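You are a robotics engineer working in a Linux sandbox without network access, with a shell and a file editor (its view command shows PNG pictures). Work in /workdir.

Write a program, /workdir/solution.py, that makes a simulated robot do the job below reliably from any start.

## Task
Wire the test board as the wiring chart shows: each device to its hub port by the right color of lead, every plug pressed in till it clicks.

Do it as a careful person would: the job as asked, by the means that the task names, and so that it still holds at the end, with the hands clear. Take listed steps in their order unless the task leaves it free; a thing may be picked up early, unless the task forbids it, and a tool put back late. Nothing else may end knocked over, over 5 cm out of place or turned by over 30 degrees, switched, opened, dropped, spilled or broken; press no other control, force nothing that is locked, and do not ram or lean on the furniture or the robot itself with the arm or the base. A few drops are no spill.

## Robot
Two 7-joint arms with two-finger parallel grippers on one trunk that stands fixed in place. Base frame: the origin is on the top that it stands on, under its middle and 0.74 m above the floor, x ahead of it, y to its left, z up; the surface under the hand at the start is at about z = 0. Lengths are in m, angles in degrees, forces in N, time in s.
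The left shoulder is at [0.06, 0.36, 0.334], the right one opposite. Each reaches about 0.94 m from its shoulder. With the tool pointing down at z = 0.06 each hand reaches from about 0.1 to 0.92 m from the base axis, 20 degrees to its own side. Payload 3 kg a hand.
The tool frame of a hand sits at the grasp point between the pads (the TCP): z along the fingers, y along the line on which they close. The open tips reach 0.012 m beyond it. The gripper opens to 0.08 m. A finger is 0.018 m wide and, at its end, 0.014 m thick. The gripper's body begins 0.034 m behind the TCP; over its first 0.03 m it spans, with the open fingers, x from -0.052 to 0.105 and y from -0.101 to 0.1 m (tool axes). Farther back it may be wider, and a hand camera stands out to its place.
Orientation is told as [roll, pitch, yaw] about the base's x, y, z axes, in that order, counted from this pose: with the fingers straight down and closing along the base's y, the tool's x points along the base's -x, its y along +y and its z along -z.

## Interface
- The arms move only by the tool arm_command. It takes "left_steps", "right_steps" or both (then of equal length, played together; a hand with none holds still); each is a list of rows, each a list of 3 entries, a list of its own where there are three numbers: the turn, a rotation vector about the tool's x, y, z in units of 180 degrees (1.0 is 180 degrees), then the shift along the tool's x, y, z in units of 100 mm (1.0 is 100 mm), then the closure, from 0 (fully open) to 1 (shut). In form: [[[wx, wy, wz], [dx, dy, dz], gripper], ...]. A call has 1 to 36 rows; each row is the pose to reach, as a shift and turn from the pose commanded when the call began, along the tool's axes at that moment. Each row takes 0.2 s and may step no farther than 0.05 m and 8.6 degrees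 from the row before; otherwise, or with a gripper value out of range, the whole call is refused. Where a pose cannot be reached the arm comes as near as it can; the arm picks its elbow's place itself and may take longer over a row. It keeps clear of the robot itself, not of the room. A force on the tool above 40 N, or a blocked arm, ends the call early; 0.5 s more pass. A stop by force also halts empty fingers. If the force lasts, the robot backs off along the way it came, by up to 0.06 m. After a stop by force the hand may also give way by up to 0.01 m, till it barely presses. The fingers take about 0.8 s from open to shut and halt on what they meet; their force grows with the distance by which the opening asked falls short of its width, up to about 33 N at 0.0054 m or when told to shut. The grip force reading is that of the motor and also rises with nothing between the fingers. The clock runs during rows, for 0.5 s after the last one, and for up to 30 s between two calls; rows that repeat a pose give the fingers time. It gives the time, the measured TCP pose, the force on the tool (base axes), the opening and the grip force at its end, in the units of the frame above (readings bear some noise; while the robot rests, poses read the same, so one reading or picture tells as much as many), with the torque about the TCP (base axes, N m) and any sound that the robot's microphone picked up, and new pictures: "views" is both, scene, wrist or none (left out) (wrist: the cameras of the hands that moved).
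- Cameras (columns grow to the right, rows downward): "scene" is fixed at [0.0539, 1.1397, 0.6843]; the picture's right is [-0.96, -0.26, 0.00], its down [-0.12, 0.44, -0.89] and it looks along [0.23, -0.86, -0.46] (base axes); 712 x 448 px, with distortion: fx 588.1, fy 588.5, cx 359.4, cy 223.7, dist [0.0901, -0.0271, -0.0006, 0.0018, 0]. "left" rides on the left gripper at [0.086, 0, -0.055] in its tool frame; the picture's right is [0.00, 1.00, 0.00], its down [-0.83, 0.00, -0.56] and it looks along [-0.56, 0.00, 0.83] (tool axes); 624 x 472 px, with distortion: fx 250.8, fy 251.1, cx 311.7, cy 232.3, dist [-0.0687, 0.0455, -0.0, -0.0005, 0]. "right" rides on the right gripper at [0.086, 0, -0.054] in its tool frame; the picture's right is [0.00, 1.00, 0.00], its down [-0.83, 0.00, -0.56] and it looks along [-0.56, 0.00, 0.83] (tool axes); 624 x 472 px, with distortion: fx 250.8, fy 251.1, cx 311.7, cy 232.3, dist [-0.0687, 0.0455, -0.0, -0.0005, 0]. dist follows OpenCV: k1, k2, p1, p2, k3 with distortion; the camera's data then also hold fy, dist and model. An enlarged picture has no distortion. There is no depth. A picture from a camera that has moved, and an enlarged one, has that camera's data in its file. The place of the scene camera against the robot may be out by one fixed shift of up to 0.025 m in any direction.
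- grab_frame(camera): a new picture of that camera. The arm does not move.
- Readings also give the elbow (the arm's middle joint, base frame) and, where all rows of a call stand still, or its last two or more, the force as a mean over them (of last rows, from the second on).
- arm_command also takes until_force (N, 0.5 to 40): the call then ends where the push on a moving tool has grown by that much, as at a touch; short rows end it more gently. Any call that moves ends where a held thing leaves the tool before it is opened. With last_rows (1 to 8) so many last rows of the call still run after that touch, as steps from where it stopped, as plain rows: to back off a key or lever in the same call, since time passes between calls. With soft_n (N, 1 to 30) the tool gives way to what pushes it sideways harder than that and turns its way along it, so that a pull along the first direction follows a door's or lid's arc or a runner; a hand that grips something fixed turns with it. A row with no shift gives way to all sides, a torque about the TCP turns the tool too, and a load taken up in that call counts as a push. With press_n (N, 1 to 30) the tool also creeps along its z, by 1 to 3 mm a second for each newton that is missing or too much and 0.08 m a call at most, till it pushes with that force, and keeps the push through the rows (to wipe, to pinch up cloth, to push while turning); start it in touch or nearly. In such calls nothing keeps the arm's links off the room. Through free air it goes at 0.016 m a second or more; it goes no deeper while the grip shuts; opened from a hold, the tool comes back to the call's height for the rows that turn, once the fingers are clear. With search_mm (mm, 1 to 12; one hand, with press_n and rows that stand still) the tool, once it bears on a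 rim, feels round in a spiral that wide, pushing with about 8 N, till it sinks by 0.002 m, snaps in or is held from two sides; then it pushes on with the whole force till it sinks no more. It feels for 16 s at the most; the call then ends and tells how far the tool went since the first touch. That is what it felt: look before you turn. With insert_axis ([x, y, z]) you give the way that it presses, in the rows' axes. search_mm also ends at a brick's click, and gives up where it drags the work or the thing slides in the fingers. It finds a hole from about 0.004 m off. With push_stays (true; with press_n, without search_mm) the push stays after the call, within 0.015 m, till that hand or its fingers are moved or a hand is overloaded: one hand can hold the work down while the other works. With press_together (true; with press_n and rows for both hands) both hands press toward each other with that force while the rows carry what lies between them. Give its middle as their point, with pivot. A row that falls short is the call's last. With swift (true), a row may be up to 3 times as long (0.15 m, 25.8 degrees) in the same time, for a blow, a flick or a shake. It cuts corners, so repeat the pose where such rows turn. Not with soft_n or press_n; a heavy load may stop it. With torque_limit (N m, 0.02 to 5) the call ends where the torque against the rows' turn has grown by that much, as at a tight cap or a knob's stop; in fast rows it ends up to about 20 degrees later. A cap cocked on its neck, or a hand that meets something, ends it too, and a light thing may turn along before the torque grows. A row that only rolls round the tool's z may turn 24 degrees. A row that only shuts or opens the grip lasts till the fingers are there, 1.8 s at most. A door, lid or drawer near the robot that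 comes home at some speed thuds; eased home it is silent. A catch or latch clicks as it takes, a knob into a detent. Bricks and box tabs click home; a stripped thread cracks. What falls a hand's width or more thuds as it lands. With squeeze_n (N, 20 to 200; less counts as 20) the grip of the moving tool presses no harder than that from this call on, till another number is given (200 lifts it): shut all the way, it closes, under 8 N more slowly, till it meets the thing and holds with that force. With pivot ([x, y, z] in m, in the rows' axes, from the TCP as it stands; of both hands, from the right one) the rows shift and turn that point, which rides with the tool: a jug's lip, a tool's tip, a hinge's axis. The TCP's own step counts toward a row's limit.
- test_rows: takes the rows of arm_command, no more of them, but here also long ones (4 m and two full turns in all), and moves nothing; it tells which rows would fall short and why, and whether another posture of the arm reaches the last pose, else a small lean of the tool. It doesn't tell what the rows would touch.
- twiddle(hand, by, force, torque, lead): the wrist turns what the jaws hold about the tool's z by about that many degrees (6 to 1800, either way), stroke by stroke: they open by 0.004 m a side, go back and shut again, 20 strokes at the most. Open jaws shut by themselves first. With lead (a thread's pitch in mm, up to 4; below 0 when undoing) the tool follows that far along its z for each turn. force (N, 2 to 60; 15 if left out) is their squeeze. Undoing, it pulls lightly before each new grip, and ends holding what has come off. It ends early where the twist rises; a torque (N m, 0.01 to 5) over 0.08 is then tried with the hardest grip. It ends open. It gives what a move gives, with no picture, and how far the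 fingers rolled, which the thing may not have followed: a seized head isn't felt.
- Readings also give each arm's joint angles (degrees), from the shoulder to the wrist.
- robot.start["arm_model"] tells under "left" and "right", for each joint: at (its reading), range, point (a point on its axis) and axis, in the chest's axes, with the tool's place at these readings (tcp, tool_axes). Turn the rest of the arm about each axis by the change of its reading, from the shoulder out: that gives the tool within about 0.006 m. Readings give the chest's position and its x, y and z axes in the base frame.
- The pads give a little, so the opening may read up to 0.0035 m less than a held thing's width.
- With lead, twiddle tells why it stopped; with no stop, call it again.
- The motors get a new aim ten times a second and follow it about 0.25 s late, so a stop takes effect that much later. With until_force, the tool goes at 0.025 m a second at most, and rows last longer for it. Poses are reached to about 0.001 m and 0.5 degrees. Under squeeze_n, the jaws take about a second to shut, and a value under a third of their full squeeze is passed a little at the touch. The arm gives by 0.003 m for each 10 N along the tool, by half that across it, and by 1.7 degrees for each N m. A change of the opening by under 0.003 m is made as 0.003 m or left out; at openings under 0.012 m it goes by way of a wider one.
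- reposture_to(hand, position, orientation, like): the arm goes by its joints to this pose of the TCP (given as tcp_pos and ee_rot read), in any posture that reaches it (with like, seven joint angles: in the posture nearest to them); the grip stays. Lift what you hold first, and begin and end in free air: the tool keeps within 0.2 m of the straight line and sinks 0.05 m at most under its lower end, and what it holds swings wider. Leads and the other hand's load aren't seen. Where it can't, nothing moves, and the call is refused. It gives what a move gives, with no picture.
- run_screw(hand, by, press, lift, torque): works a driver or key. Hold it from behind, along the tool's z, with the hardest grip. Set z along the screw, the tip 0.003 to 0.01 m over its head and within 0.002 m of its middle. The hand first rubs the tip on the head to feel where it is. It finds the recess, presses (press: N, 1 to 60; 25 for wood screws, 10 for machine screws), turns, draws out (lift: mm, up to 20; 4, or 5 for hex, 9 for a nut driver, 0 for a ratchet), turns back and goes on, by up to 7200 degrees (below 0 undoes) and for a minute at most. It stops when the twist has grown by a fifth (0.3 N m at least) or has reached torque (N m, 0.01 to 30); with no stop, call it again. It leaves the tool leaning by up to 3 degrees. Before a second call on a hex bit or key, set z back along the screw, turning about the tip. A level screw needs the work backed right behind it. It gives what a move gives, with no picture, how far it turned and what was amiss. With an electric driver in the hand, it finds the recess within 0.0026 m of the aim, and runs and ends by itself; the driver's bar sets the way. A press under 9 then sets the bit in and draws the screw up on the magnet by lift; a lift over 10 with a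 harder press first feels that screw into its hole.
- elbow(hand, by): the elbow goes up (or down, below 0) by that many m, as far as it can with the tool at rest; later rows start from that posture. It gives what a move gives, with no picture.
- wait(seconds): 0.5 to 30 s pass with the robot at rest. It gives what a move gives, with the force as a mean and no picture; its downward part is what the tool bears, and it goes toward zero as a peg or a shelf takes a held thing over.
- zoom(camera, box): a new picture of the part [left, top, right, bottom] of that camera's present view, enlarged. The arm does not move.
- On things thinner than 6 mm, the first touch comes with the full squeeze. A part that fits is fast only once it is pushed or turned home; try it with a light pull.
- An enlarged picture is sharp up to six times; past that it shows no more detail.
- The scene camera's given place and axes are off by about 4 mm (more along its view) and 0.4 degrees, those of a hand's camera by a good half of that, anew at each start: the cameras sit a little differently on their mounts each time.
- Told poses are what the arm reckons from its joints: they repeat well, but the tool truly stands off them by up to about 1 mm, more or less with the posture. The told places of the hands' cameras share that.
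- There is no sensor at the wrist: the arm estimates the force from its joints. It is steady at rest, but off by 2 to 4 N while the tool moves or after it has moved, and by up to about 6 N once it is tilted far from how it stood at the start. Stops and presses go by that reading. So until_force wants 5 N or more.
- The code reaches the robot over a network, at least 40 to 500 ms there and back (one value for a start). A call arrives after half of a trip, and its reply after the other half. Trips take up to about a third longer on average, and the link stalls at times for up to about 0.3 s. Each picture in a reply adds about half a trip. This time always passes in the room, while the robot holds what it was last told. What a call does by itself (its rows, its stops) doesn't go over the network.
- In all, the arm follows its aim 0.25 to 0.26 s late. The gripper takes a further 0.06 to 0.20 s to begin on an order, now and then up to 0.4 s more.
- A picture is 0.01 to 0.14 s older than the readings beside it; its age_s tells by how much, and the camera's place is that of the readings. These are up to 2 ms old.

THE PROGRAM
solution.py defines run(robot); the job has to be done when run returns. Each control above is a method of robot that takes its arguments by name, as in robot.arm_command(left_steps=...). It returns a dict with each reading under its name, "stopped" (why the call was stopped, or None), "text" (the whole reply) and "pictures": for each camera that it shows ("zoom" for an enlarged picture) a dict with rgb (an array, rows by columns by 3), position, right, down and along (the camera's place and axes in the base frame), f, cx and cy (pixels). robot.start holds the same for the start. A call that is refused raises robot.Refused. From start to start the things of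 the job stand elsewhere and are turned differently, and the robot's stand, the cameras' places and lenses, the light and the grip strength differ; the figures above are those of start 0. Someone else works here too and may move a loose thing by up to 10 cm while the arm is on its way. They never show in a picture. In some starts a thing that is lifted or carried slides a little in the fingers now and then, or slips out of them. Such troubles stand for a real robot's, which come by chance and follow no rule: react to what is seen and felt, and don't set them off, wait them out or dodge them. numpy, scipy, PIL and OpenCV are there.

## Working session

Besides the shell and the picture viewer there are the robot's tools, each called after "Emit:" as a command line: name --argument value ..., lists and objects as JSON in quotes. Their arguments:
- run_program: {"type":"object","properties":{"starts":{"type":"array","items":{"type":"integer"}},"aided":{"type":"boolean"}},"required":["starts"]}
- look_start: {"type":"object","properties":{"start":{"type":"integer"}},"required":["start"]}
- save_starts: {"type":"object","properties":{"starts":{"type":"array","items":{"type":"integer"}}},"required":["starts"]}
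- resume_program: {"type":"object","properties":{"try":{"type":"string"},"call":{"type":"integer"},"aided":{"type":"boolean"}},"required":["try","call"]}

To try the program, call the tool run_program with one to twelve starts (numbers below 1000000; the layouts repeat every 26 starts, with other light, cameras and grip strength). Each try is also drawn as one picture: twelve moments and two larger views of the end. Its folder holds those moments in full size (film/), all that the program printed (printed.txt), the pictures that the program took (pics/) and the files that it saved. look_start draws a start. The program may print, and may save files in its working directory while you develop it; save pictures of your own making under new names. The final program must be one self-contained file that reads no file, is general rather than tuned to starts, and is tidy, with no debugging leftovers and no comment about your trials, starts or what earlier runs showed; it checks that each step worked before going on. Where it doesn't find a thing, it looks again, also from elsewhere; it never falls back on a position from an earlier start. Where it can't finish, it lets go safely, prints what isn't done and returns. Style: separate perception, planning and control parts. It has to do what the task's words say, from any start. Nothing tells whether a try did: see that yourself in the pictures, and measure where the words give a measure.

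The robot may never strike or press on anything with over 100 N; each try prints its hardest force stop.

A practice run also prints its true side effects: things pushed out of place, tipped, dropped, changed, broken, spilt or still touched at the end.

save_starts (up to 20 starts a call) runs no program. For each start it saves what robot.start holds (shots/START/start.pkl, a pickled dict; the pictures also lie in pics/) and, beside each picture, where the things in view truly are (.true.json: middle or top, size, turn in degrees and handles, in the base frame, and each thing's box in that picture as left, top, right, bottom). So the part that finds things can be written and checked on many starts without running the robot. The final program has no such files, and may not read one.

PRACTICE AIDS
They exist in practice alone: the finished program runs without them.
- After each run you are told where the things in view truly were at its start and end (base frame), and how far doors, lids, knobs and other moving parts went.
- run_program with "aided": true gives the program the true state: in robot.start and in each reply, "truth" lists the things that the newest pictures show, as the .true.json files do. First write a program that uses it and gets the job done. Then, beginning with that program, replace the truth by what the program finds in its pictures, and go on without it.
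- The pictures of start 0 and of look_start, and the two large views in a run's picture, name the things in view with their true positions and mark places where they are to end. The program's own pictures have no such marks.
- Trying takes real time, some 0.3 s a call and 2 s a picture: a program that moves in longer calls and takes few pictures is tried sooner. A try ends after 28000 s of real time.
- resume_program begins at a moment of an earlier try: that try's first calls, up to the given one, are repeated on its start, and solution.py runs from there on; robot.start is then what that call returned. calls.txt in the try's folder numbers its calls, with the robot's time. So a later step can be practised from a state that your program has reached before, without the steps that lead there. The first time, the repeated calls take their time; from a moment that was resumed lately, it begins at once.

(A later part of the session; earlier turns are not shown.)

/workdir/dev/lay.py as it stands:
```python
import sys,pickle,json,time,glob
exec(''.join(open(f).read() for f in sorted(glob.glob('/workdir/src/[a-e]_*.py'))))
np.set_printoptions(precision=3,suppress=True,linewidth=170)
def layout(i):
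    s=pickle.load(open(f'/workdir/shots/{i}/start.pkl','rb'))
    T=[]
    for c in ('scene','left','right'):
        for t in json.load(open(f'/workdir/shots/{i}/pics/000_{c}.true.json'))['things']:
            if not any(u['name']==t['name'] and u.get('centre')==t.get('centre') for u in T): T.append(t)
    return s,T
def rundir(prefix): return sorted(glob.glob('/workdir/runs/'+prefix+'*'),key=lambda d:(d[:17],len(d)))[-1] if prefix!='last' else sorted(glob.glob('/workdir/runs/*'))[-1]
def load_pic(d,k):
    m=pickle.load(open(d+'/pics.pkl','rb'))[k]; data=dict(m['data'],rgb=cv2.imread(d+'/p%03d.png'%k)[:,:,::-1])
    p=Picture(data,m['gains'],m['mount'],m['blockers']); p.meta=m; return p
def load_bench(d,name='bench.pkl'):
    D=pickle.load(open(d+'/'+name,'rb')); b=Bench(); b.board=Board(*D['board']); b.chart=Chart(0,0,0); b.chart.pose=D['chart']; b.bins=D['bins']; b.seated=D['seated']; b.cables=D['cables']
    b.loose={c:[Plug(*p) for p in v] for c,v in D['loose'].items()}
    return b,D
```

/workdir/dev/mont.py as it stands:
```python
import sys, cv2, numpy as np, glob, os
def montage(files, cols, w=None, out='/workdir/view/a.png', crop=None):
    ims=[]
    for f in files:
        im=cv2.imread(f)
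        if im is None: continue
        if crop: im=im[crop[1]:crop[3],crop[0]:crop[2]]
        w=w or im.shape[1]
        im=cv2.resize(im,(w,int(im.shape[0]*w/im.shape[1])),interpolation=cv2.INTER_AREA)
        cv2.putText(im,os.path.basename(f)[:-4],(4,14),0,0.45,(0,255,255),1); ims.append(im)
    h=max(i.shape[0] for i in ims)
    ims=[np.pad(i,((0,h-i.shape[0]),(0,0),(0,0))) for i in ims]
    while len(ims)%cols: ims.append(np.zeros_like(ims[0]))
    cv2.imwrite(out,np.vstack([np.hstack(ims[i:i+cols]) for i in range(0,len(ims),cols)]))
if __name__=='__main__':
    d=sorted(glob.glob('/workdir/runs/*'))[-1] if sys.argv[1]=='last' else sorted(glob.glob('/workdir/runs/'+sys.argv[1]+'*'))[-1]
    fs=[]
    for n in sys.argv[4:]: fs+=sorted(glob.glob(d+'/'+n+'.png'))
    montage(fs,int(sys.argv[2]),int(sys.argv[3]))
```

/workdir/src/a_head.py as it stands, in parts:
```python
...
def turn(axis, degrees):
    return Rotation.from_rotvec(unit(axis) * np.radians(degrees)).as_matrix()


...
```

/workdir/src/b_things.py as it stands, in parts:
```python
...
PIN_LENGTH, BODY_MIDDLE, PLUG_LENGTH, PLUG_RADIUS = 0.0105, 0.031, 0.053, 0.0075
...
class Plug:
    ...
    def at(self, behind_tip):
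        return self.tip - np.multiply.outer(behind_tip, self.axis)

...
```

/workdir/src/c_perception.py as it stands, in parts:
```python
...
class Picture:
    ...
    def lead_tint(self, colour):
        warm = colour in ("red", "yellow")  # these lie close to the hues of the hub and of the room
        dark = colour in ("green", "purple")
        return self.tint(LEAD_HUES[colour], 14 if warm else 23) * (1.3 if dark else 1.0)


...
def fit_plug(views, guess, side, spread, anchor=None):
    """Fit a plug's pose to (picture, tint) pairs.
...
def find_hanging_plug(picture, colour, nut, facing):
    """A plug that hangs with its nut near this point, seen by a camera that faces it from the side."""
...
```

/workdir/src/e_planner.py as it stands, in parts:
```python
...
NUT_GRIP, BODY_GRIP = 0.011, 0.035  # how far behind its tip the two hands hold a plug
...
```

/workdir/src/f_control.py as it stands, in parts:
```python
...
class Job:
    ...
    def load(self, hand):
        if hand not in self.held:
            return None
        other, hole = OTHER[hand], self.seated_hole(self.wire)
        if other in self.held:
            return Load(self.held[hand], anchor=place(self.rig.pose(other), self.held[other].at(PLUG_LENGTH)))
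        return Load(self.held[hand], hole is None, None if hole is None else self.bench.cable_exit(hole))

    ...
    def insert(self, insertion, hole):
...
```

```bash
cd /workdir && awk '/STEP call 7[0-9][0-9] .* (green|None) \{\}/{if(!s)s=NR} s&&NR>=s&&NR<s+75' runs/032_start23/log.txt | grep -v "^    pic" | cut -c1-170 | head -62; grep -n "STEP call 7" runs/032_start23/log.txt | cut -c1-120
```

```text
STEP call 749 t1227 green {} {}
    fetch ['4.3 red right [0.364 0.231] 0', '4.3 red right [0.314 0.226] 0', '4.4 blue right [ 0.45  -0.367] 0', '5.1 blue right [ 0.498 -0.381] 0']
750 t1236 arm r [0.2726, -0.5882, 0.57] [-44, -40, -2, 120, -1, 100, -44] F [-2.6, -0.3, -0.5] gap 0.0363   
751 t1238 rep r [0.3812, -0.2878, 0.4066] [14, -42, -1, 146, -1, 77, -21] F [-0.1, -0.6, 1.2] gap 0.0363   
752 t1241 rep r [0.3887, 0.0869, 0.2018] [54, 11, -1, 125, 0, 44, -27] F [-0.6, -0.6, 1.2] gap 0.0363   
753 t1242 rep r [0.3661, 0.2116, 0.1338] [60, 32, 2, 105, -2, 44, -33] F [-1.0, -0.5, 0.1] gap 0.0363   
756 t1246 arm r [0.3653, 0.2113, 0.0583] [60, 40, 2, 104, -2, 36, -32] F [-0.7, -0.1, 1.4] gap 0.0363   
    near red m0.89 tip [366.6 199.4   7.6] axis [ 0.099 -0.991 -0.085] err [ 1.  -0.3  1.9] tilt 90/85.1
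759 t1249 arm r [0.3658, 0.2055, 0.0345] [52, 41, 9, 111, 3, 20, -40] F [-0.8, -0.6, 1.4] gap 0.0363   
760 t1251 arm r [0.366, 0.2095, 0.0153] [53, 44, 9, 109, 3, 18, -40] F [-1.0, -0.8, 2.0] gap 0.0363 {'until_force': 9}  
761 t1252 arm r [0.366, 0.2094, 0.0151] [53, 44, 8, 109, 3, 18, -40] F [-0.7, -0.5, 1.0] gap 0.0136   
762 t1254 arm r [0.3657, 0.207, 0.0272] [53, 42, 8, 110, 3, 19, -40] F [-1.2, 0.6, -0.8] gap 0.0136   
763 t1255 arm r [0.3667, 0.1961, 0.0839] [52, 33, 9, 115, 5, 24, -41] F [-1.4, 1.0, -0.7] gap 0.0136   
    held right red m0.84 tip [11.6 -0.2  4.7] axis [ 0.986  0.005 -0.165] err [ 1.4 -0.9  1.7] tilt 90/88.5
STEP call 765 t1256 red {'right': (array([11.6, -0.2,  4.7]), array([ 0.99,  0.  , -0.16]))} {}
766 t1259 rep r [0.3658, 0.1964, 0.306] [49, 12, 11, 109, 6, 50, -39] F [-0.9, 1.5, -0.9] gap 0.0136   
767 t1261 rep r [0.3662, 0.1965, 0.4096] [48, 8, 12, 99, 6, 64, -38] F [-1.7, -0.9, -0.8] gap 0.0136   
768 t1263 rep r [0.3202, 0.0595, 0.4801] [57, -32, 0, 144, 11, 27, -16] F [-3.6, 1.0, 0.9] gap 0.0136   
769 t1266 rep l [0.335, 0.2481, 0.5356] [-8, -44, 0, 134, 41, 104, 45] F [-0.9, 0.4, -0.6] gap 0.0359   
770 t1268 rep l [0.3558, 0.1352, 0.5247] [8, -33, 0, 133, 55, 98, 72] F [0.2, -2.0, -1.6] gap 0.0359   
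    held right red m0.77 tip [11.2 -0.   4.1] axis [ 0.979  0.005 -0.202] err [-0.4 -1.6  0.6] tilt 60/60.3
775 t1274 arm l [0.3473, 0.1174, 0.5084] [10, -33, 1, 136, 58, 96, 71] F [0.8, -2.1, 0.6] gap 0.0359   
776 t1276 arm l [0.3309, 0.0828, 0.4874] [11, -35, 6, 140, 62, 91, 71] F [1.0, 0.8, -0.3] gap 0.0359 {'until_force': 10}  
777 t1278 arm l [0.3311, 0.0831, 0.4877] [11, -35, 6, 140, 62, 91, 71] F [0.4, 0.7, -0.7] gap 0.0141   
778 t1280 arm r [0.3205, 0.0601, 0.4799] [57, -31, 1, 143, 11, 27, -15] F [-3.4, 0.2, 1.5] gap 0.0356   
779 t1281 arm r [0.2974, 0.0116, 0.5398] [55, -43, 1, 142, 10, 40, -14] F [-0.6, -0.3, 0.7] gap 0.0356   
    held left red m0.87 tip [-0.1 -0.2 36.1] axis [-0.032  0.     0.999] err [-0.8 -0.7  1.4] tilt 60/58.5
STEP call 783 t1284 red {'left': (array([-0.1, -0.2, 36.1]), array([-0.03,  0.  ,  1.  ]))} {}
784 t1286 arm r [0.2974, 0.0118, 0.5396] [55, -43, 1, 142, 10, 40, -14] F [-0.7, -0.2, 0.7] gap 0.0737   
785 t1289 rep r [0.3415, -0.4198, 0.5618] [-14, -52, 0, 131, 2, 90, -32] F [-2.0, 1.9, 0.3] gap 0.0737   
786 t1291 rep r [0.2728, -0.5885, 0.5695] [-45, -40, -2, 120, -1, 100, -44] F [-1.2, 1.6, 1.1] gap 0.0737   
787 t1294 rep l [0.31, -0.1054, 0.4645] [56, -4, 3, 104, 8, 84, 13] F [-1.3, 0.2, -0.4] gap 0.0141   
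788 t1295 rep l [0.3073, -0.1316, 0.461] [58, -1, 6, 100, 0, 83, 4] F [0.1, 1.9, -2.0] gap 0.0141   
789 t1297 rep r [0.3263, -0.3091, 0.3503] [-15, -31, -3, 151, 36, 99, -118] F [-0.7, 0.4, 1.0] gap 0.0737   
790 t1299 rep r [0.347, -0.1993, 0.2641] [-2, -9, 0, 151, 53, 92, -148] F [-1.8, -0.3, 2.9] gap 0.0737   
    hanging red m0.95 tip [14.3 -8.2  8.8] axis [ 1.    -0.015 -0.   ] err [ 1.  -3.8  0.6] tilt 5/0.9
    hanging red m0.96 tip [14.1  1.6  0.4] axis [ 1.     0.002 -0.001] err [ 5.2 -4.7  0.9] tilt 3/0.1
    hanging red m0.94 tip [ 13.8 -12.3   1.7] axis [ 1.    -0.028 -0.001] err [-1.2 -2.1  1.2] tilt 3/1.6
    hanging red m0.95 tip [14.3 -4.5  3.6] axis [ 1.    -0.007 -0.001] err [ 0.7 -2.   0.7] tilt 3/0.4
800 t1322 arm r [0.33, -0.1614, 0.186] [-1, 16, 2, 148, 62, 98, -165] F [-1.5, 0.9, 2.1] gap 0.0737   
801 t1324 arm r [0.3299, -0.1615, 0.186] [-1, 16, 2, 148, 62, 98, -165] F [-1.5, 1.0, 2.2] gap 0.0134   
802 t1325 rep l [0.2759, -0.077, 0.3929] [64, -12, 0, 122, 0, 71, 4] F [-0.8, -1.8, 1.2] gap 0.0141   
803 t1326 rep l [0.2623, -0.0544, 0.3076] [63, -12, 1, 136, 0, 58, 4] F [0.6, -1.0, 0.4] gap 0.0141   
804 t1327 rep l [0.2627, -0.0547, 0.2224] [62, -4, 2, 141, 0, 45, 4] F [-1.2, -1.9, 2.3] gap 0.0141   
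805 t1329 rep l [0.2624, -0.0544, 0.1199] [62, 9, 2, 144, -1, 29, 4] F [-1.1, -0.7, 0.9] gap 0.0141   
806 t1330 arm l [0.2612, -0.0523, 0.0915] [61, 13, 2, 144, 0, 25, 4] F [-1.0, -0.5, 0.6] gap 0.0141   
    held left red m0.95 tip [-0.3  0.6 35.8] axis [-0.031 -0.005  1.   ] err [-0.6  1.7  0.3] tilt 2/0.6
    cable 0 None
809 t1333 arm l [0.2613, -0.0541, 0.0838] [62, 15, 2, 144, -2, 23, 6] F [-1.7, 2.3, 22.5] gap 0.0141   
810 t1334 arm l [0.2612, -0.0554, 0.0817] [62, 15, 2, 144, -2, 23, 6] F [-0.2, 0.1, 35.8] gap 0.0143   
    SETBACK the left hand fell short of its aim: None
811 t1335 arm l [0.2595, -0.0517, 0.114] [61, 10, 3, 144, -1, 29, 5] F [0.5, -0.5, -1.7] gap 0.0143   
812 t1338 arm l [0.2583, -0.0504, 0.4062] [62, -17, 2, 126, 1, 74, 4] F [0.0, -0.2, -1.2] gap 0.0143   
813 t1340 arm r [0.33, -0.1615, 0.186] [-1, 16, 2, 148, 62, 98, -165] F [-1.4, 1.0, 2.2] gap 0.0363   
814 t1341 arm r [0.3649, -0.2221, 0.1861] [-6, 20, -2, 141, 54, 103, -165] F [-0.5, 2.7, -0.1] gap 0.0363   
STEP call 814 t1341 red {'left': (array([-0.3,  0.6, 35.8]), array([-0.03, -0.  ,  1.  ]))} {}
815 t1343 arm r [0.3648, -0.2219, 0.1862] [-6, 20, -2, 141, 54, 103, -165] F [-0.5, 2.8, -0.2] gap 0.0744   
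816 t1346 rep r [0.3044, -0.4626, 0.4382] [-34, -35, -3, 136, 17, 108, -86] F [0.1, 1.0, -0.1] gap 0.0744   
817 t1348 rep r [0.2728, -0.5882, 0.5698] [-45, -40, -1, 120, -1, 100, -44] F [-0.4, 1.0, -0.3] gap 0.0744   
818 t1350 rep l [0.3064, -0.1307, 0.4607] [61, -1, 3, 101, 0, 82, 3] F [-1.5, 0.7, -0.5] gap 0.0141   
819 t1352 rep r [0.3259, -0.3079, 0.3502] [-15, -32, -3, 151, 36, 99, -118] F [-0.8, -1.1, 2.5] gap 0.0744   
820 t1354 rep r [0.3465, -0.1983, 0.2641] [-2, -9, 0, 152, 54, 92, -148] F [-2.0, -0.5, 0.7] gap 0.0744   
544:STEP call 710 t1158 green {'left': (array([-0.2, -0.4, 35.7]), array([-0.04, -0.  ,  1.  ]))} {}
574:STEP call 749 t1227 green {} {}
591:STEP call 765 t1256 red {'right': (array([11.6, -0.2,  4.7]), array([ 0.99,  0.  , -0.16]))} {}
608:STEP call 783 t1284 red {'left': (array([-0.1, -0.2, 36.1]), array([-0.03,  0.  ,  1.  ]))} {}
```

```bash
cd /workdir && cat > /tmp/h5.py <<'EOF'
exec(open('/workdir/dev/lay.py').read())
from collections import defaultdict
items=pickle.load(open('/tmp/hang.pkl','rb')); cnt=defaultdict(int); out=[]
T=(-45,-30,-15,0,15,30,45)
part=int(sys.argv[1])
for d,k,col,pose,c,tilt in items:
    key=(d,col,tilt>12); cnt[key]+=1
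    if cnt[key]>(14 if tilt>12 else 2) or k%2!=part and False: continue
    if hash(int(d.split('start')[1]))%2!=part: continue
    p=load_pic(d,k); plug=find_hanging_plug(p,col,pose[:3,3],pose[:3,2]); tint=p.lead_tint(col); fs=[]
    if plug is None: print('none',d,k); continue
    for t in T:
        ax=turn(pose[:3,1],-t)@plug.axis; g=Plug(plug.middle+BODY_MIDDLE*ax,ax)
        f=fit_plug([(p,tint)],g,pose[:3,2],(0.02,0.02,0.02,0.5,15)); fs.append((f.tip,f.axis,f.match))
    out.append((d,k,col,pose,c,tilt,fs))
pickle.dump(out,open('/tmp/h5_%d.pkl'%part,'wb'))
EOF
(python3 /tmp/h5.py 0 & python3 /tmp/h5.py 1; wait)
cat > /tmp/h6.py <<'EOF'
exec(open('/workdir/dev/lay.py').read())
from collections import defaultdict
out=pickle.load(open('/tmp/h5_0.pkl','rb'))+pickle.load(open('/tmp/h5_1.pkl','rb')); T=np.array((-45,-30,-15,0,15,30,45))
for pen in (0,0.005,0.01,0.02,1e3):
  R=defaultdict(list)
  for d,k,col,pose,c,tilt,fs in out:
    fs=[Plug(*f) for f in fs]; m=np.array([f.match for f in fs]); i=np.argmax(m-pen*np.abs(T)/30); f=fs[i]
    lat=f.axis@pose[:3,1]; dep=np.sqrt(max(np.sin(np.radians(tilt))**2-lat**2,0))*(np.sign(T[np.argmax(m)]) if tilt>12 else 0)
    R[col,tilt>12].append((f.at(NUT_GRIP)-c)@pose[:3,2]*1000-15.5*dep)
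  print(pen,*['%s%s %.0f[%.0f,%.0f]'%(c[0][0],'T'*c[1],np.median(v),*np.percentile(v,[5,95])) for c,v in sorted(R.items())])
print(sorted(set((d[-2:],col,int(T[np.argmax([f[2] for f in fs])]),tilt//5*5) for d,k,col,pose,c,tilt,fs in out if tilt>12)))
EOF
python3 /tmp/h6.py
```

```text
0 b -3[-13,8] g -0[-2,2] gT 1[-7,4] p -3[-4,0] pT 1[-6,2] r -5[-14,-0] rT -3[-7,-2] y -6[-14,4]
0.005 b -3[-13,7] g -0[-2,2] gT 1[-8,4] p -3[-4,0] pT 1[-6,1] r -4[-13,-0] rT -3[-10,-2] y -6[-14,-2]
0.01 b -3[-13,7] g -0[-2,2] gT 0[-16,3] p -3[-4,0] pT 0[-9,1] r -4[-7,-0] rT -3[-10,-2] y -6[-9,-2]
0.02 b -3[-7,-1] g -0[-2,2] gT -0[-16,3] p -3[-4,0] pT -5[-14,1] r -4[-7,-0] rT -3[-10,-2] y -6[-9,-2]
1000.0 b -3[-5,-1] g -0[-2,2] gT -14[-16,-8] p -3[-4,0] pT -11[-16,-2] r -4[-7,-0] rT -17[-25,-15] y -6[-9,-2]
[('12', 'purple', 0, 15), ('12', 'purple', 15, 20), ('12', 'purple', 30, 45), ('12', 'purple', 45, 45), ('15', 'green', 0, 45), ('15', 'green', 30, 45), ('15', 'green', 45, 45), ('16', 'green', 30, 40), ('16', 'green', 45, 40), ('23', 'green', 15, 40), ('23', 'green', 30, 40), ('23', 'green', 45, 40), ('23', 'red', 15, 25), ('23', 'red', 30, 25), ('23', 'red', 30, 35), ('23', 'red', 45, 35)]
```

```bash
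cd /workdir && awk '/STEP call 824 /{s=NR} s&&NR>=s&&NR<s+30' runs/032_start12/log.txt | cut -c1-190; grep -n "cable \|touch\|searched\|sweep\|STEP call [89]\|pic " runs/032_start12/log.txt | awk -F: '$1>690 && $1<830' | cut -c1-60 | tr '\n' ';' | sed 's/  */ /g'
```

```text
STEP call 824 t1259 blue {'right': (array([-2.1,  0. , 38.4]), array([-0.05, -0.  ,  1.  ]))} {0: 'blue'}
825 t1265 rep l [0.3225, 0.4142, 0.4713] [-23, -47, -1, 138, 15, 99, -57] F [1.0, 0.7, -0.2] gap 0.0363   
826 t1266 rep l [0.2726, 0.5885, 0.5705] [-45, -40, -2, 120, -1, 100, -44] F [1.9, 0.4, -3.2] gap 0.0363   
827 t1270 rep r [0.3463, 0.0255, 0.1783] [44, 5, 5, 138, 27, 44, -4] F [-0.4, 0.2, 1.0] gap 0.0139   
828 t1272 rep r [0.3305, 0.0032, 0.1222] [47, 7, 6, 146, -7, 27, -75] F [1.3, 1.2, 0.5] gap 0.0139   
829 t1274 arm r [0.3326, 0.0008, 0.0947] [52, 12, 1, 146, -8, 23, -75] F [-0.5, 1.3, 0.8] gap 0.0139   
    pic 248 right call 831
    held right blue m0.75 tip [-2.3 -0.  38. ] axis [-0.044  0.002  0.999] err [1.1 0.1 0.1] tilt 2/0.5
    cable 80 0.007
832 t1278 arm r [0.3325, 0.0012, 0.077] [51, 15, 1, 146, -8, 20, -75] F [0.4, 1.0, 1.0] gap 0.0139   
833 t1280 arm r [0.3324, 0.0005, 0.0706] [52, 16, 1, 146, -9, 19, -74] F [0.6, 0.7, 1.0] gap 0.0139 {'until_force': 6} stopped in row 4 (right hand): the force on the tool changed stopped in
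    touch 0.009
834 t1290 arm r [0.3316, -0.0008, 0.0637] [52, 17, 0, 147, -12, 15, -72] F [0.4, 1.0, 0.8] gap 0.0139 {'press_n': 15, 'search_mm': 5} stopped in row 3 (right hand): it sank and bears again, 
    searched 0.0021 [ 0.0005  0.0017 -0.0021]
835 t1291 arm r [0.3317, -0.0002, 0.0634] [52, 17, 0, 147, -12, 15, -72] F [-4.4, -4.3, 20.4] gap 0.0139   
    pressed 0.0018 [-4.4, -4.3, 20.4] 
836 t1293 arm r [0.3308, 0.0009, 0.0625] [52, 17, 0, 147, -12, 15, -72] F [-6.0, -1.2, 23.0] gap 0.0139   
    pressed 0.0009 [-6.0, -1.2, 23.0] 
837 t1295 arm r [0.3306, 0.0013, 0.0618] [52, 17, 0, 146, -11, 15, -72] F [-9.0, -1.3, 23.6] gap 0.0139   
    pressed 0.0002 [-9.0, -1.3, 23.6] 
838 t1296 arm r [0.331, -0.0015, 0.0774] [51, 14, 1, 147, -11, 17, -72] F [-0.6, 1.7, -0.9] gap 0.0139   
839 t1297 arm r [0.3325, 0.0021, 0.0946] [50, 12, 3, 146, -8, 22, -75] F [-0.7, 0.0, -1.3] gap 0.0139   
    pic 249 right call 841
    held right blue m0.75 tip [-3.   0.1 37. ] axis [-0.043  0.005  0.999] err [-0.5  1.  -0.2] tilt 3/0.1
    cable 54 0.0141
842 t1302 arm r [0.3331, -0.0006, 0.076] [50, 15, 2, 146, -9, 20, -74] F [-1.5, -0.3, 0.8] gap 0.0139   
843 t1304 arm r [0.3326, -0.0001, 0.0679] [50, 16, 2, 146, -10, 19, -74] F [-1.3, -0.2, 0.9] gap 0.0139 {'until_force': 6} stopped in row 5 (right hand): the force on the tool changed stoppe
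    touch 0.0072
844 t1305 arm r [0.333, 0.0007, 0.0626] [50, 17, 2, 145, -10, 18, -73] F [-8.1, -7.0, 22.3] gap 0.0139   
    pressed 0.0019 [-8.1, -7.0, 22.3] 
696: pic 250 right call 850;698: cable 63 0.0112;701: touch 0.0088;702:853 t1325 arm r [0.3315, -0.0008, 0.063] [49, 17, 3, 147;703: searched 0.003 [-0.0007 0.0017 -0.003 ];713:STEP call 858 t1333 blue {'right': (array([-3.3, 0.2, 3;716: pic 251 right call 862;718: cable 92 0.006;721: touch 0.0083;722:865 t1351 arm r [0.3332, 0.001, 0.0621] [50, 17, 2, 145,;723: searched 0.0022 [-0.001 -0.0007 -0.0022];732: pic 252 right call 872;734: cable 44 0.0151;737: touch 0.0092;738:875 t1369 arm r [0.3313, 0.0005, 0.0624] [50, 17, 3, 146;739: searched 0.0029 [-0.0022 0.0009 -0.003 ];748: pic 253 right call 882;750: cable 56 0.014;753: touch 0.0094;754:885 t1386 arm r [0.3323, -0.0, 0.0615] [48, 17, 4, 146, ;755: searched 0.0024 [-0.0015 0.0006 -0.0025];765:STEP call 890 t1394 blue {'right': (array([-3.8, 0.4, 3;770: pic 254 left call 896;771: pic 255 right call 898;778: pic 256 right call 905;779: pic 257 left call 907;781:STEP call 907 t1420 blue {'left': (array([11.2, -0.9, 3;786: pic 258 right call 913;787: pic 259 left call 915;794: pic 260 left call 922;795: pic 261 right call 924;797:STEP call 924 t1448 blue {'right': (array([-0.2, -0. , 3;803: pic 262 right call 931;805: cable 61 0.013;808: touch 0.009;809:934 t1479 arm r [0.3328, 0.0018, 0.0624] [50, 17, 3, 144;810: searched 0.0027 [ 0.0002 -0.0012 -0.0027];819: pic 263 right call 941;821: cable 22 0.0181;824: touch 0.0099;825:944 t1501 arm r [0.3305, 0.001, 0.0614] [51, 17, 2, 146,;826: searched 0.0027 [-0.0016 0.0011 -0.0027];
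```

```bash
cd /workdir && python3 - <<'EOF'
import sys; sys.path.insert(0,'dev')
from mont import montage
montage(['runs/032_start12/p%03d.png'%k for k in (248,249,251,262,263,264)],3,420,crop=(202,160,422,360))
EOF
sed -n '826,860p' runs/032_start12/log.txt | grep -v "^9" | cut -c1-110 | tr '\n' ';' | sed 's/  */ /g'
```

```text
 searched 0.0027 [-0.0016 0.0011 -0.0027]; pressed 0.0024 [-4.6, -3.5, 24.0] ; pressed 0.0017 [-5.6, -4.2, 24.1] ; pressed 0.0012 [-5.0, -4.9, 27.1] ; pic 264 right call 951; held right blue m0.76 tip [-0.8 0.5 35. ] axis [-0.001 0.01 1. ] err [-0.3 0.5 -0.7] tilt 4/0.1; cable 11 0.0212; touch 0.009; searched 0.0024 [-0.0007 0.0002 -0.0024]; pressed 0.0022 [-5.8, -5.9, 21.7] ; pressed 0.0018 [-6.8, -5.2, 24.5] ; pressed 0.0013 [-6.7, -5.5, 27.9] ; SETBACK the blue plug does not click in;STEP call 959 t1530 blue {'right': (array([-0.8, 0.5, 35. ]), array([-0. , 0.01, 1. ]))} {0: 'blue'}; pic 265 right call 963; held right blue m0.77 tip [-0.9 0.1 34.8] axis [0. 0.013 1. ] err [-0.3 0.7 -0.3] tilt 4/0.3; cable 26 0.0173; touch 0.0087;
```

View /workdir/view/a.png

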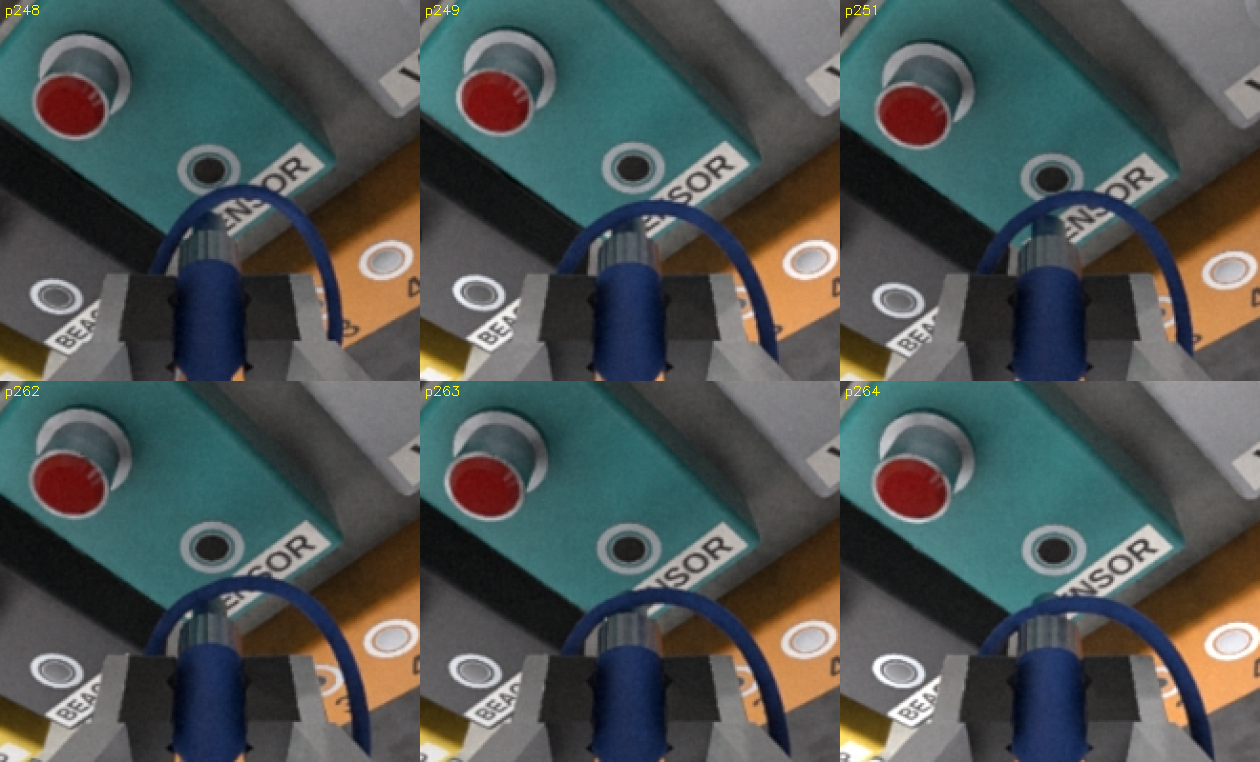

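```bash
cd /workdir && sed -n '860,905p' runs/032_start12/log.txt | cut -c1-130 | grep -v "^    pic\|pressed" | sed 's/\[[-0-9, ]*\] F/F/' | head -34; cat /tmp/g.py | head -30
```

```text
    touch 0.0087
966 t1545 arm r [0.3314, 0.0014, 0.0614] F [-1.1, 1.1, 1.5] gap 0.0141 {'press_n': 15, 'search_mm': 
    searched 0.0031 [-0.0015  0.     -0.0031]
967 t1547 arm r [0.3314, 0.0014, 0.0602] F [-5.4, -4.2, 23.0] gap 0.0141   
968 t1548 arm r [0.3312, 0.0018, 0.0598] F [-5.7, -3.1, 26.0] gap 0.0141   
969 t1550 arm r [0.3314, 0.0019, 0.0598] F [-6.6, -4.3, 31.0] gap 0.0141   
970 t1551 arm r [0.3317, 0.0007, 0.074] F [0.3, 2.4, 0.5] gap 0.0141   
971 t1552 arm r [0.3325, 0.0004, 0.0908] F [0.2, 2.0, -0.9] gap 0.0141   
    held right blue m0.76 tip [-0.9  0.4 34.6] axis [0.002 0.014 1.   ] err [-0.1  0.1 -0.3] tilt 4/0.1
    cable 23 0.0181
974 t1558 arm r [0.3326, 0.0004, 0.074] F [-0.2, 1.2, 0.9] gap 0.0141   
975 t1559 arm r [0.3317, 0.0007, 0.0671] F [-2.5, 2.2, 0.5] gap 0.0141 {'until_force': 6} stopped in
    touch 0.009
976 t1562 arm r [0.3318, 0.0007, 0.0606] F [-0.8, 2.3, 1.2] gap 0.0141 {'press_n': 15, 'search_mm': 
    searched 0.0025 [-0.0009  0.0005 -0.0025]
977 t1564 arm r [0.3319, 0.0009, 0.0603] F [-4.9, -3.9, 21.8] gap 0.0141   
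978 t1565 arm r [0.3316, 0.001, 0.0598] F [-5.0, -6.4, 27.4] gap 0.0141   
979 t1567 arm r [0.3314, 0.001, 0.0596] F [-7.6, -4.6, 29.4] gap 0.0141   
980 t1568 arm r [0.3313, 0.0005, 0.0743] F [0.2, 1.9, -1.4] gap 0.0141   
981 t1569 arm r [0.3326, 0.0007, 0.0901] F [0.1, 2.7, -1.8] gap 0.0141   
    held right blue m0.76 tip [-0.9  0.4 34.5] axis [0.003 0.014 1.   ] err [-0.1  0.5 -1. ] tilt 3/0.3
    cable 88 0.0082
    sweep (array([ 0.008, -0.   , -0.   ]), array([-0.02,  0.  ,  0.  ]))
984 t1575 arm r [0.3415, 0.0001, 0.0913] F [-0.5, 1.9, -1.0] gap 0.0139   
985 t1578 arm r [0.3408, 0.0006, 0.0682] F [0.6, 0.7, 1.2] gap 0.0139 {'until_force': 5} stopped in 
    level -0.0004
986 t1578 arm r [0.3406, 0.0004, 0.0692] F [0.1, 0.5, 0.2] gap 0.0139   
987 t1581 arm r [0.3131, -0.0001, 0.0695] F [0.4, 2.0, 0.5] gap 0.0139 {'until_force': 10}  
988 t1582 arm r [0.3328, 0.0011, 0.0739] F [-1.0, 1.1, 0.3] gap 0.0139   
989 t1583 arm r [0.3329, -0.0001, 0.0739] F [-0.1, 1.8, 0.5] gap 0.0139   
990 t1584 arm r [0.3314, 0.0004, 0.0671] F [-1.7, 1.2, 0.7] gap 0.0141 {'until_force': 6} stopped in
    touch 0.009
991 t1588 arm r [0.3318, 0.0005, 0.0574] F [0.0, 1.3, 1.4] gap 0.0139 {'press_n': 15, 'search_mm': 5
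    searched -0.0007 [-0.0008  0.0007  0.0007]
exec(open('/workdir/dev/lay.py').read())
def report(b,P):
    out=[]
    for c in LEAD_HUES:
        best=[]
        for pl in b.loose[c]:
            for h in HANDS:
                for aw in (False,True):
                    g=P.grasps(h,pl,aw)
                    if g: best.append((float(g[0].cost)+7*aw,h[0]+('*' if aw else ''),g[0],pl))
        best.sort(key=lambda x:x[0]); d=''
        if best:
            g,pl=best[0][2:]; a=pl.seen_from(g.pose).axis; d='(s%.0f p%.0f)'%(np.degrees(np.arcsin(a[1])),np.degrees(np.arcsin(a[2])))
        out.append('%s %s%s'%(c[0],' '.join('%s%.1f'%(h,v) for v,h,_,_ in best[:2]) or 'NONE',d))
    return ' | '.join(out)
if __name__=='__main__':
  for i in range(12):
    d=f'/workdir/runs/028_start{i}'; b,D=load_bench(d,sorted(glob.glob(d+'/step*'))[0].split('/')[-1]); P=Planner(D['start'],b); t=time.time()
    print(i,report(b,P),'%.1fs'%(time.time()-t),flush=True)
  b,D=load_bench('/workdir/runs/028_start0','step594.pkl'); print(report(b,Planner(D['start'],b)))
```

```bash
cd /workdir && awk '/fetch \[.8.4 purple/{if(!s)s=NR} s&&NR>=s&&NR<s+112' runs/032_start12/log.txt | grep  "STEP\|fetch\|held\|until_force\|near\|hanging" | cut -c1-200 | sed 's/\[[-0-9, ]*\] F/F/' | head -30; echo; grep -B12 -m1 "thud" runs/032_start18/log.txt | cut -c1-170| grep -v "pic "
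```

```text
    fetch ['8.4 purple left [0.547 0.231] 1', '8.6 purple left [0.502 0.209] 1', '16.0 purple right [0.547 0.231] 1', '16.0 purple right [0.502 0.209] 1']
    near purple m0.89 tip [559.2 204.6  11.8] axis [ 0.438 -0.898  0.038] err [-1.4  2.4  2.8] tilt 90/92.2
1214 t1996 arm l [0.546, 0.2314, 0.0164] F [1.6, -1.4, -1.1] gap 0.0357 {'until_force': 9}  
    held left purple m0.95 tip [-29.1   0.1   6.4] axis [-1.    -0.002 -0.01 ] err [-1.4  3.2  2.5] tilt 90/90.6
STEP call 1219 t2002 purple {'left': (array([-29.1,   0.1,   6.4]), array([-1.  , -0.  , -0.01]))} {0: 'blue', 8: 'blue', 7: 'yellow', 3: 'yellow', 6: 'red', 1: 'red'}
1226 t2017 arm l [0.3297, -0.2798, 0.0186] F [0.5, 1.6, -0.2] gap 0.0134 {'until_force': 9}  
STEP call 1228 t2021 purple {} {0: 'blue', 8: 'blue', 7: 'yellow', 3: 'yellow', 6: 'red', 1: 'red'}
    fetch ['8.4 purple left [ 0.331 -0.286] 1', '8.9 purple left [ 0.331 -0.286] 0', '10.7 purple right [ 0.331 -0.286] 0', '22.9 purple right [ 0.331 -0.286] 1']
    near purple m0.87 tip [ 328.7 -313.6   12.4] axis [-0.037 -0.999  0.036] err [-0.3  2.9  3.4] tilt 90/92.1
1250 t2054 arm l [0.3295, -0.283, 0.0174] F [1.3, 0.7, -0.3] gap 0.0355 {'until_force': 9}  
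    held left purple m0.94 tip [-29.6  -0.3   7.4] axis [-1.    -0.002 -0.013] err [-0.4  4.4  2.4] tilt 90/90.6
STEP call 1255 t2059 purple {'left': (array([-29.6,  -0.3,   7.4]), array([-1.  , -0.  , -0.01]))} {0: 'blue', 8: 'blue', 7: 'yellow', 3: 'yellow', 6: 'red', 1: 'red'}
1260 t2072 arm l [0.3304, -0.2801, 0.0203] F [1.2, 1.9, 0.5] gap 0.0137 {'until_force': 9}  
STEP call 1262 t2075 purple {} {0: 'blue', 8: 'blue', 7: 'yellow', 3: 'yellow', 6: 'red', 1: 'red'}
    fetch ['2.3 purple right [ 0.383 -0.262] 0', '4.7 purple right [ 0.336 -0.283] 0', '8.4 purple left [ 0.336 -0.283] 0', '8.5 purple left [ 0.383 -0.262] 1']
    near purple m0.83 tip [ 410.4 -272.8    6.1] axis [ 0.912 -0.401 -0.083] err [0.2 0.8 0.3] tilt 90/85.2
1287 t2113 arm r [0.4009, -0.2692, 0.0154] F [0.4, 1.0, 0.6] gap 0.0361 {'until_force': 9}  
    held right purple m0.85 tip [12.  -0.2  5.5] axis [ 0.981  0.001 -0.192] err [0.2 0.7 0.7] tilt 90/90.2
STEP call 1292 t2118 purple {'right': (array([12. , -0.2,  5.5]), array([ 0.98,  0.  , -0.19]))} {0: 'blue', 8: 'blue', 7: 'yellow', 3: 'yellow', 6: 'red', 1: 'red'}
    held right purple m0.72 tip [13.2  0.4  4.2] axis [ 0.977  0.001 -0.211] err [-1.5 -0.7 -0.4] tilt 58/59.0
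1306 t2141 arm l [0.3309, 0.0818, 0.4861] F [5.7, 4.9, -3.4] gap 0.0357 {'until_force': 10}  
    held left purple m0.88 tip [ 0.4  0.6 35.6] axis [-0.039 -0.004  0.999] err [-1.3 -0.7  1.4] tilt 58/57.0
STEP call 1313 t2148 purple {'left': (array([ 0.4,  0.6, 35.6]), array([-0.04, -0.  ,  1.  ]))} {0: 'blue', 8: 'blue', 7: 'yellow', 3: 'yellow', 6: 'red', 1: 'red'}

    SETBACK the hanging green plug is not to be seen
719 t1183 rep r [0.368, -0.4351, 0.4075] [-44, -24, 16, 130, 19, 107, -102] F [0.2, 1.0, -0.7] gap 0.0743   
720 t1186 rep r [0.2722, -0.5881, 0.5703] [-45, -40, -1, 120, -1, 100, -44] F [0.8, 1.0, 0.3] gap 0.0743   
721 t1188 rep l [0.3221, -0.1832, 0.3438] [61, 10, 0, 104, 13, 69, 30] F [2.5, -2.9, -0.3] gap 0.0138   
722 t1190 rep l [0.2188, -0.1021, 0.1863] [64, 3, 4, 139, 28, 40, 58] F [3.1, -5.3, 0.4] gap 0.0138   
723 t1192 rep l [0.1775, -0.0697, 0.1231] [74, 6, -1, 148, 34, 26, 73] F [4.5, -4.0, 0.8] gap 0.0138   
724 t1196 arm l [0.16, -0.08, 0.0458] [72, 20, 7, 144, 48, 16, 62] F [1.8, 0.0, 3.6] gap 0.0138 {'until_force': 9}  
725 t1197 arm l [0.16, -0.08, 0.0457] [72, 20, 7, 144, 48, 16, 62] F [1.8, -0.1, 3.6] gap 0.0359   
726 t1199 arm l [0.1874, -0.0639, 0.1617] [72, 0, 0, 149, 29, 32, 76] F [1.9, -2.7, 0.7] gap 0.0359   
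727 t1200 arm l [0.2035, -0.0547, 0.2306] [68, -10, -1, 148, 22, 43, 81] F [0.5, -2.3, -0.7] gap 0.0359   
728 t1203 rep l [0.3151, 0.2473, 0.3897] [16, -54, 0, 155, 12, 78, 26] F [3.1, -4.8, 1.6] gap 0.0359   heard: thud
```

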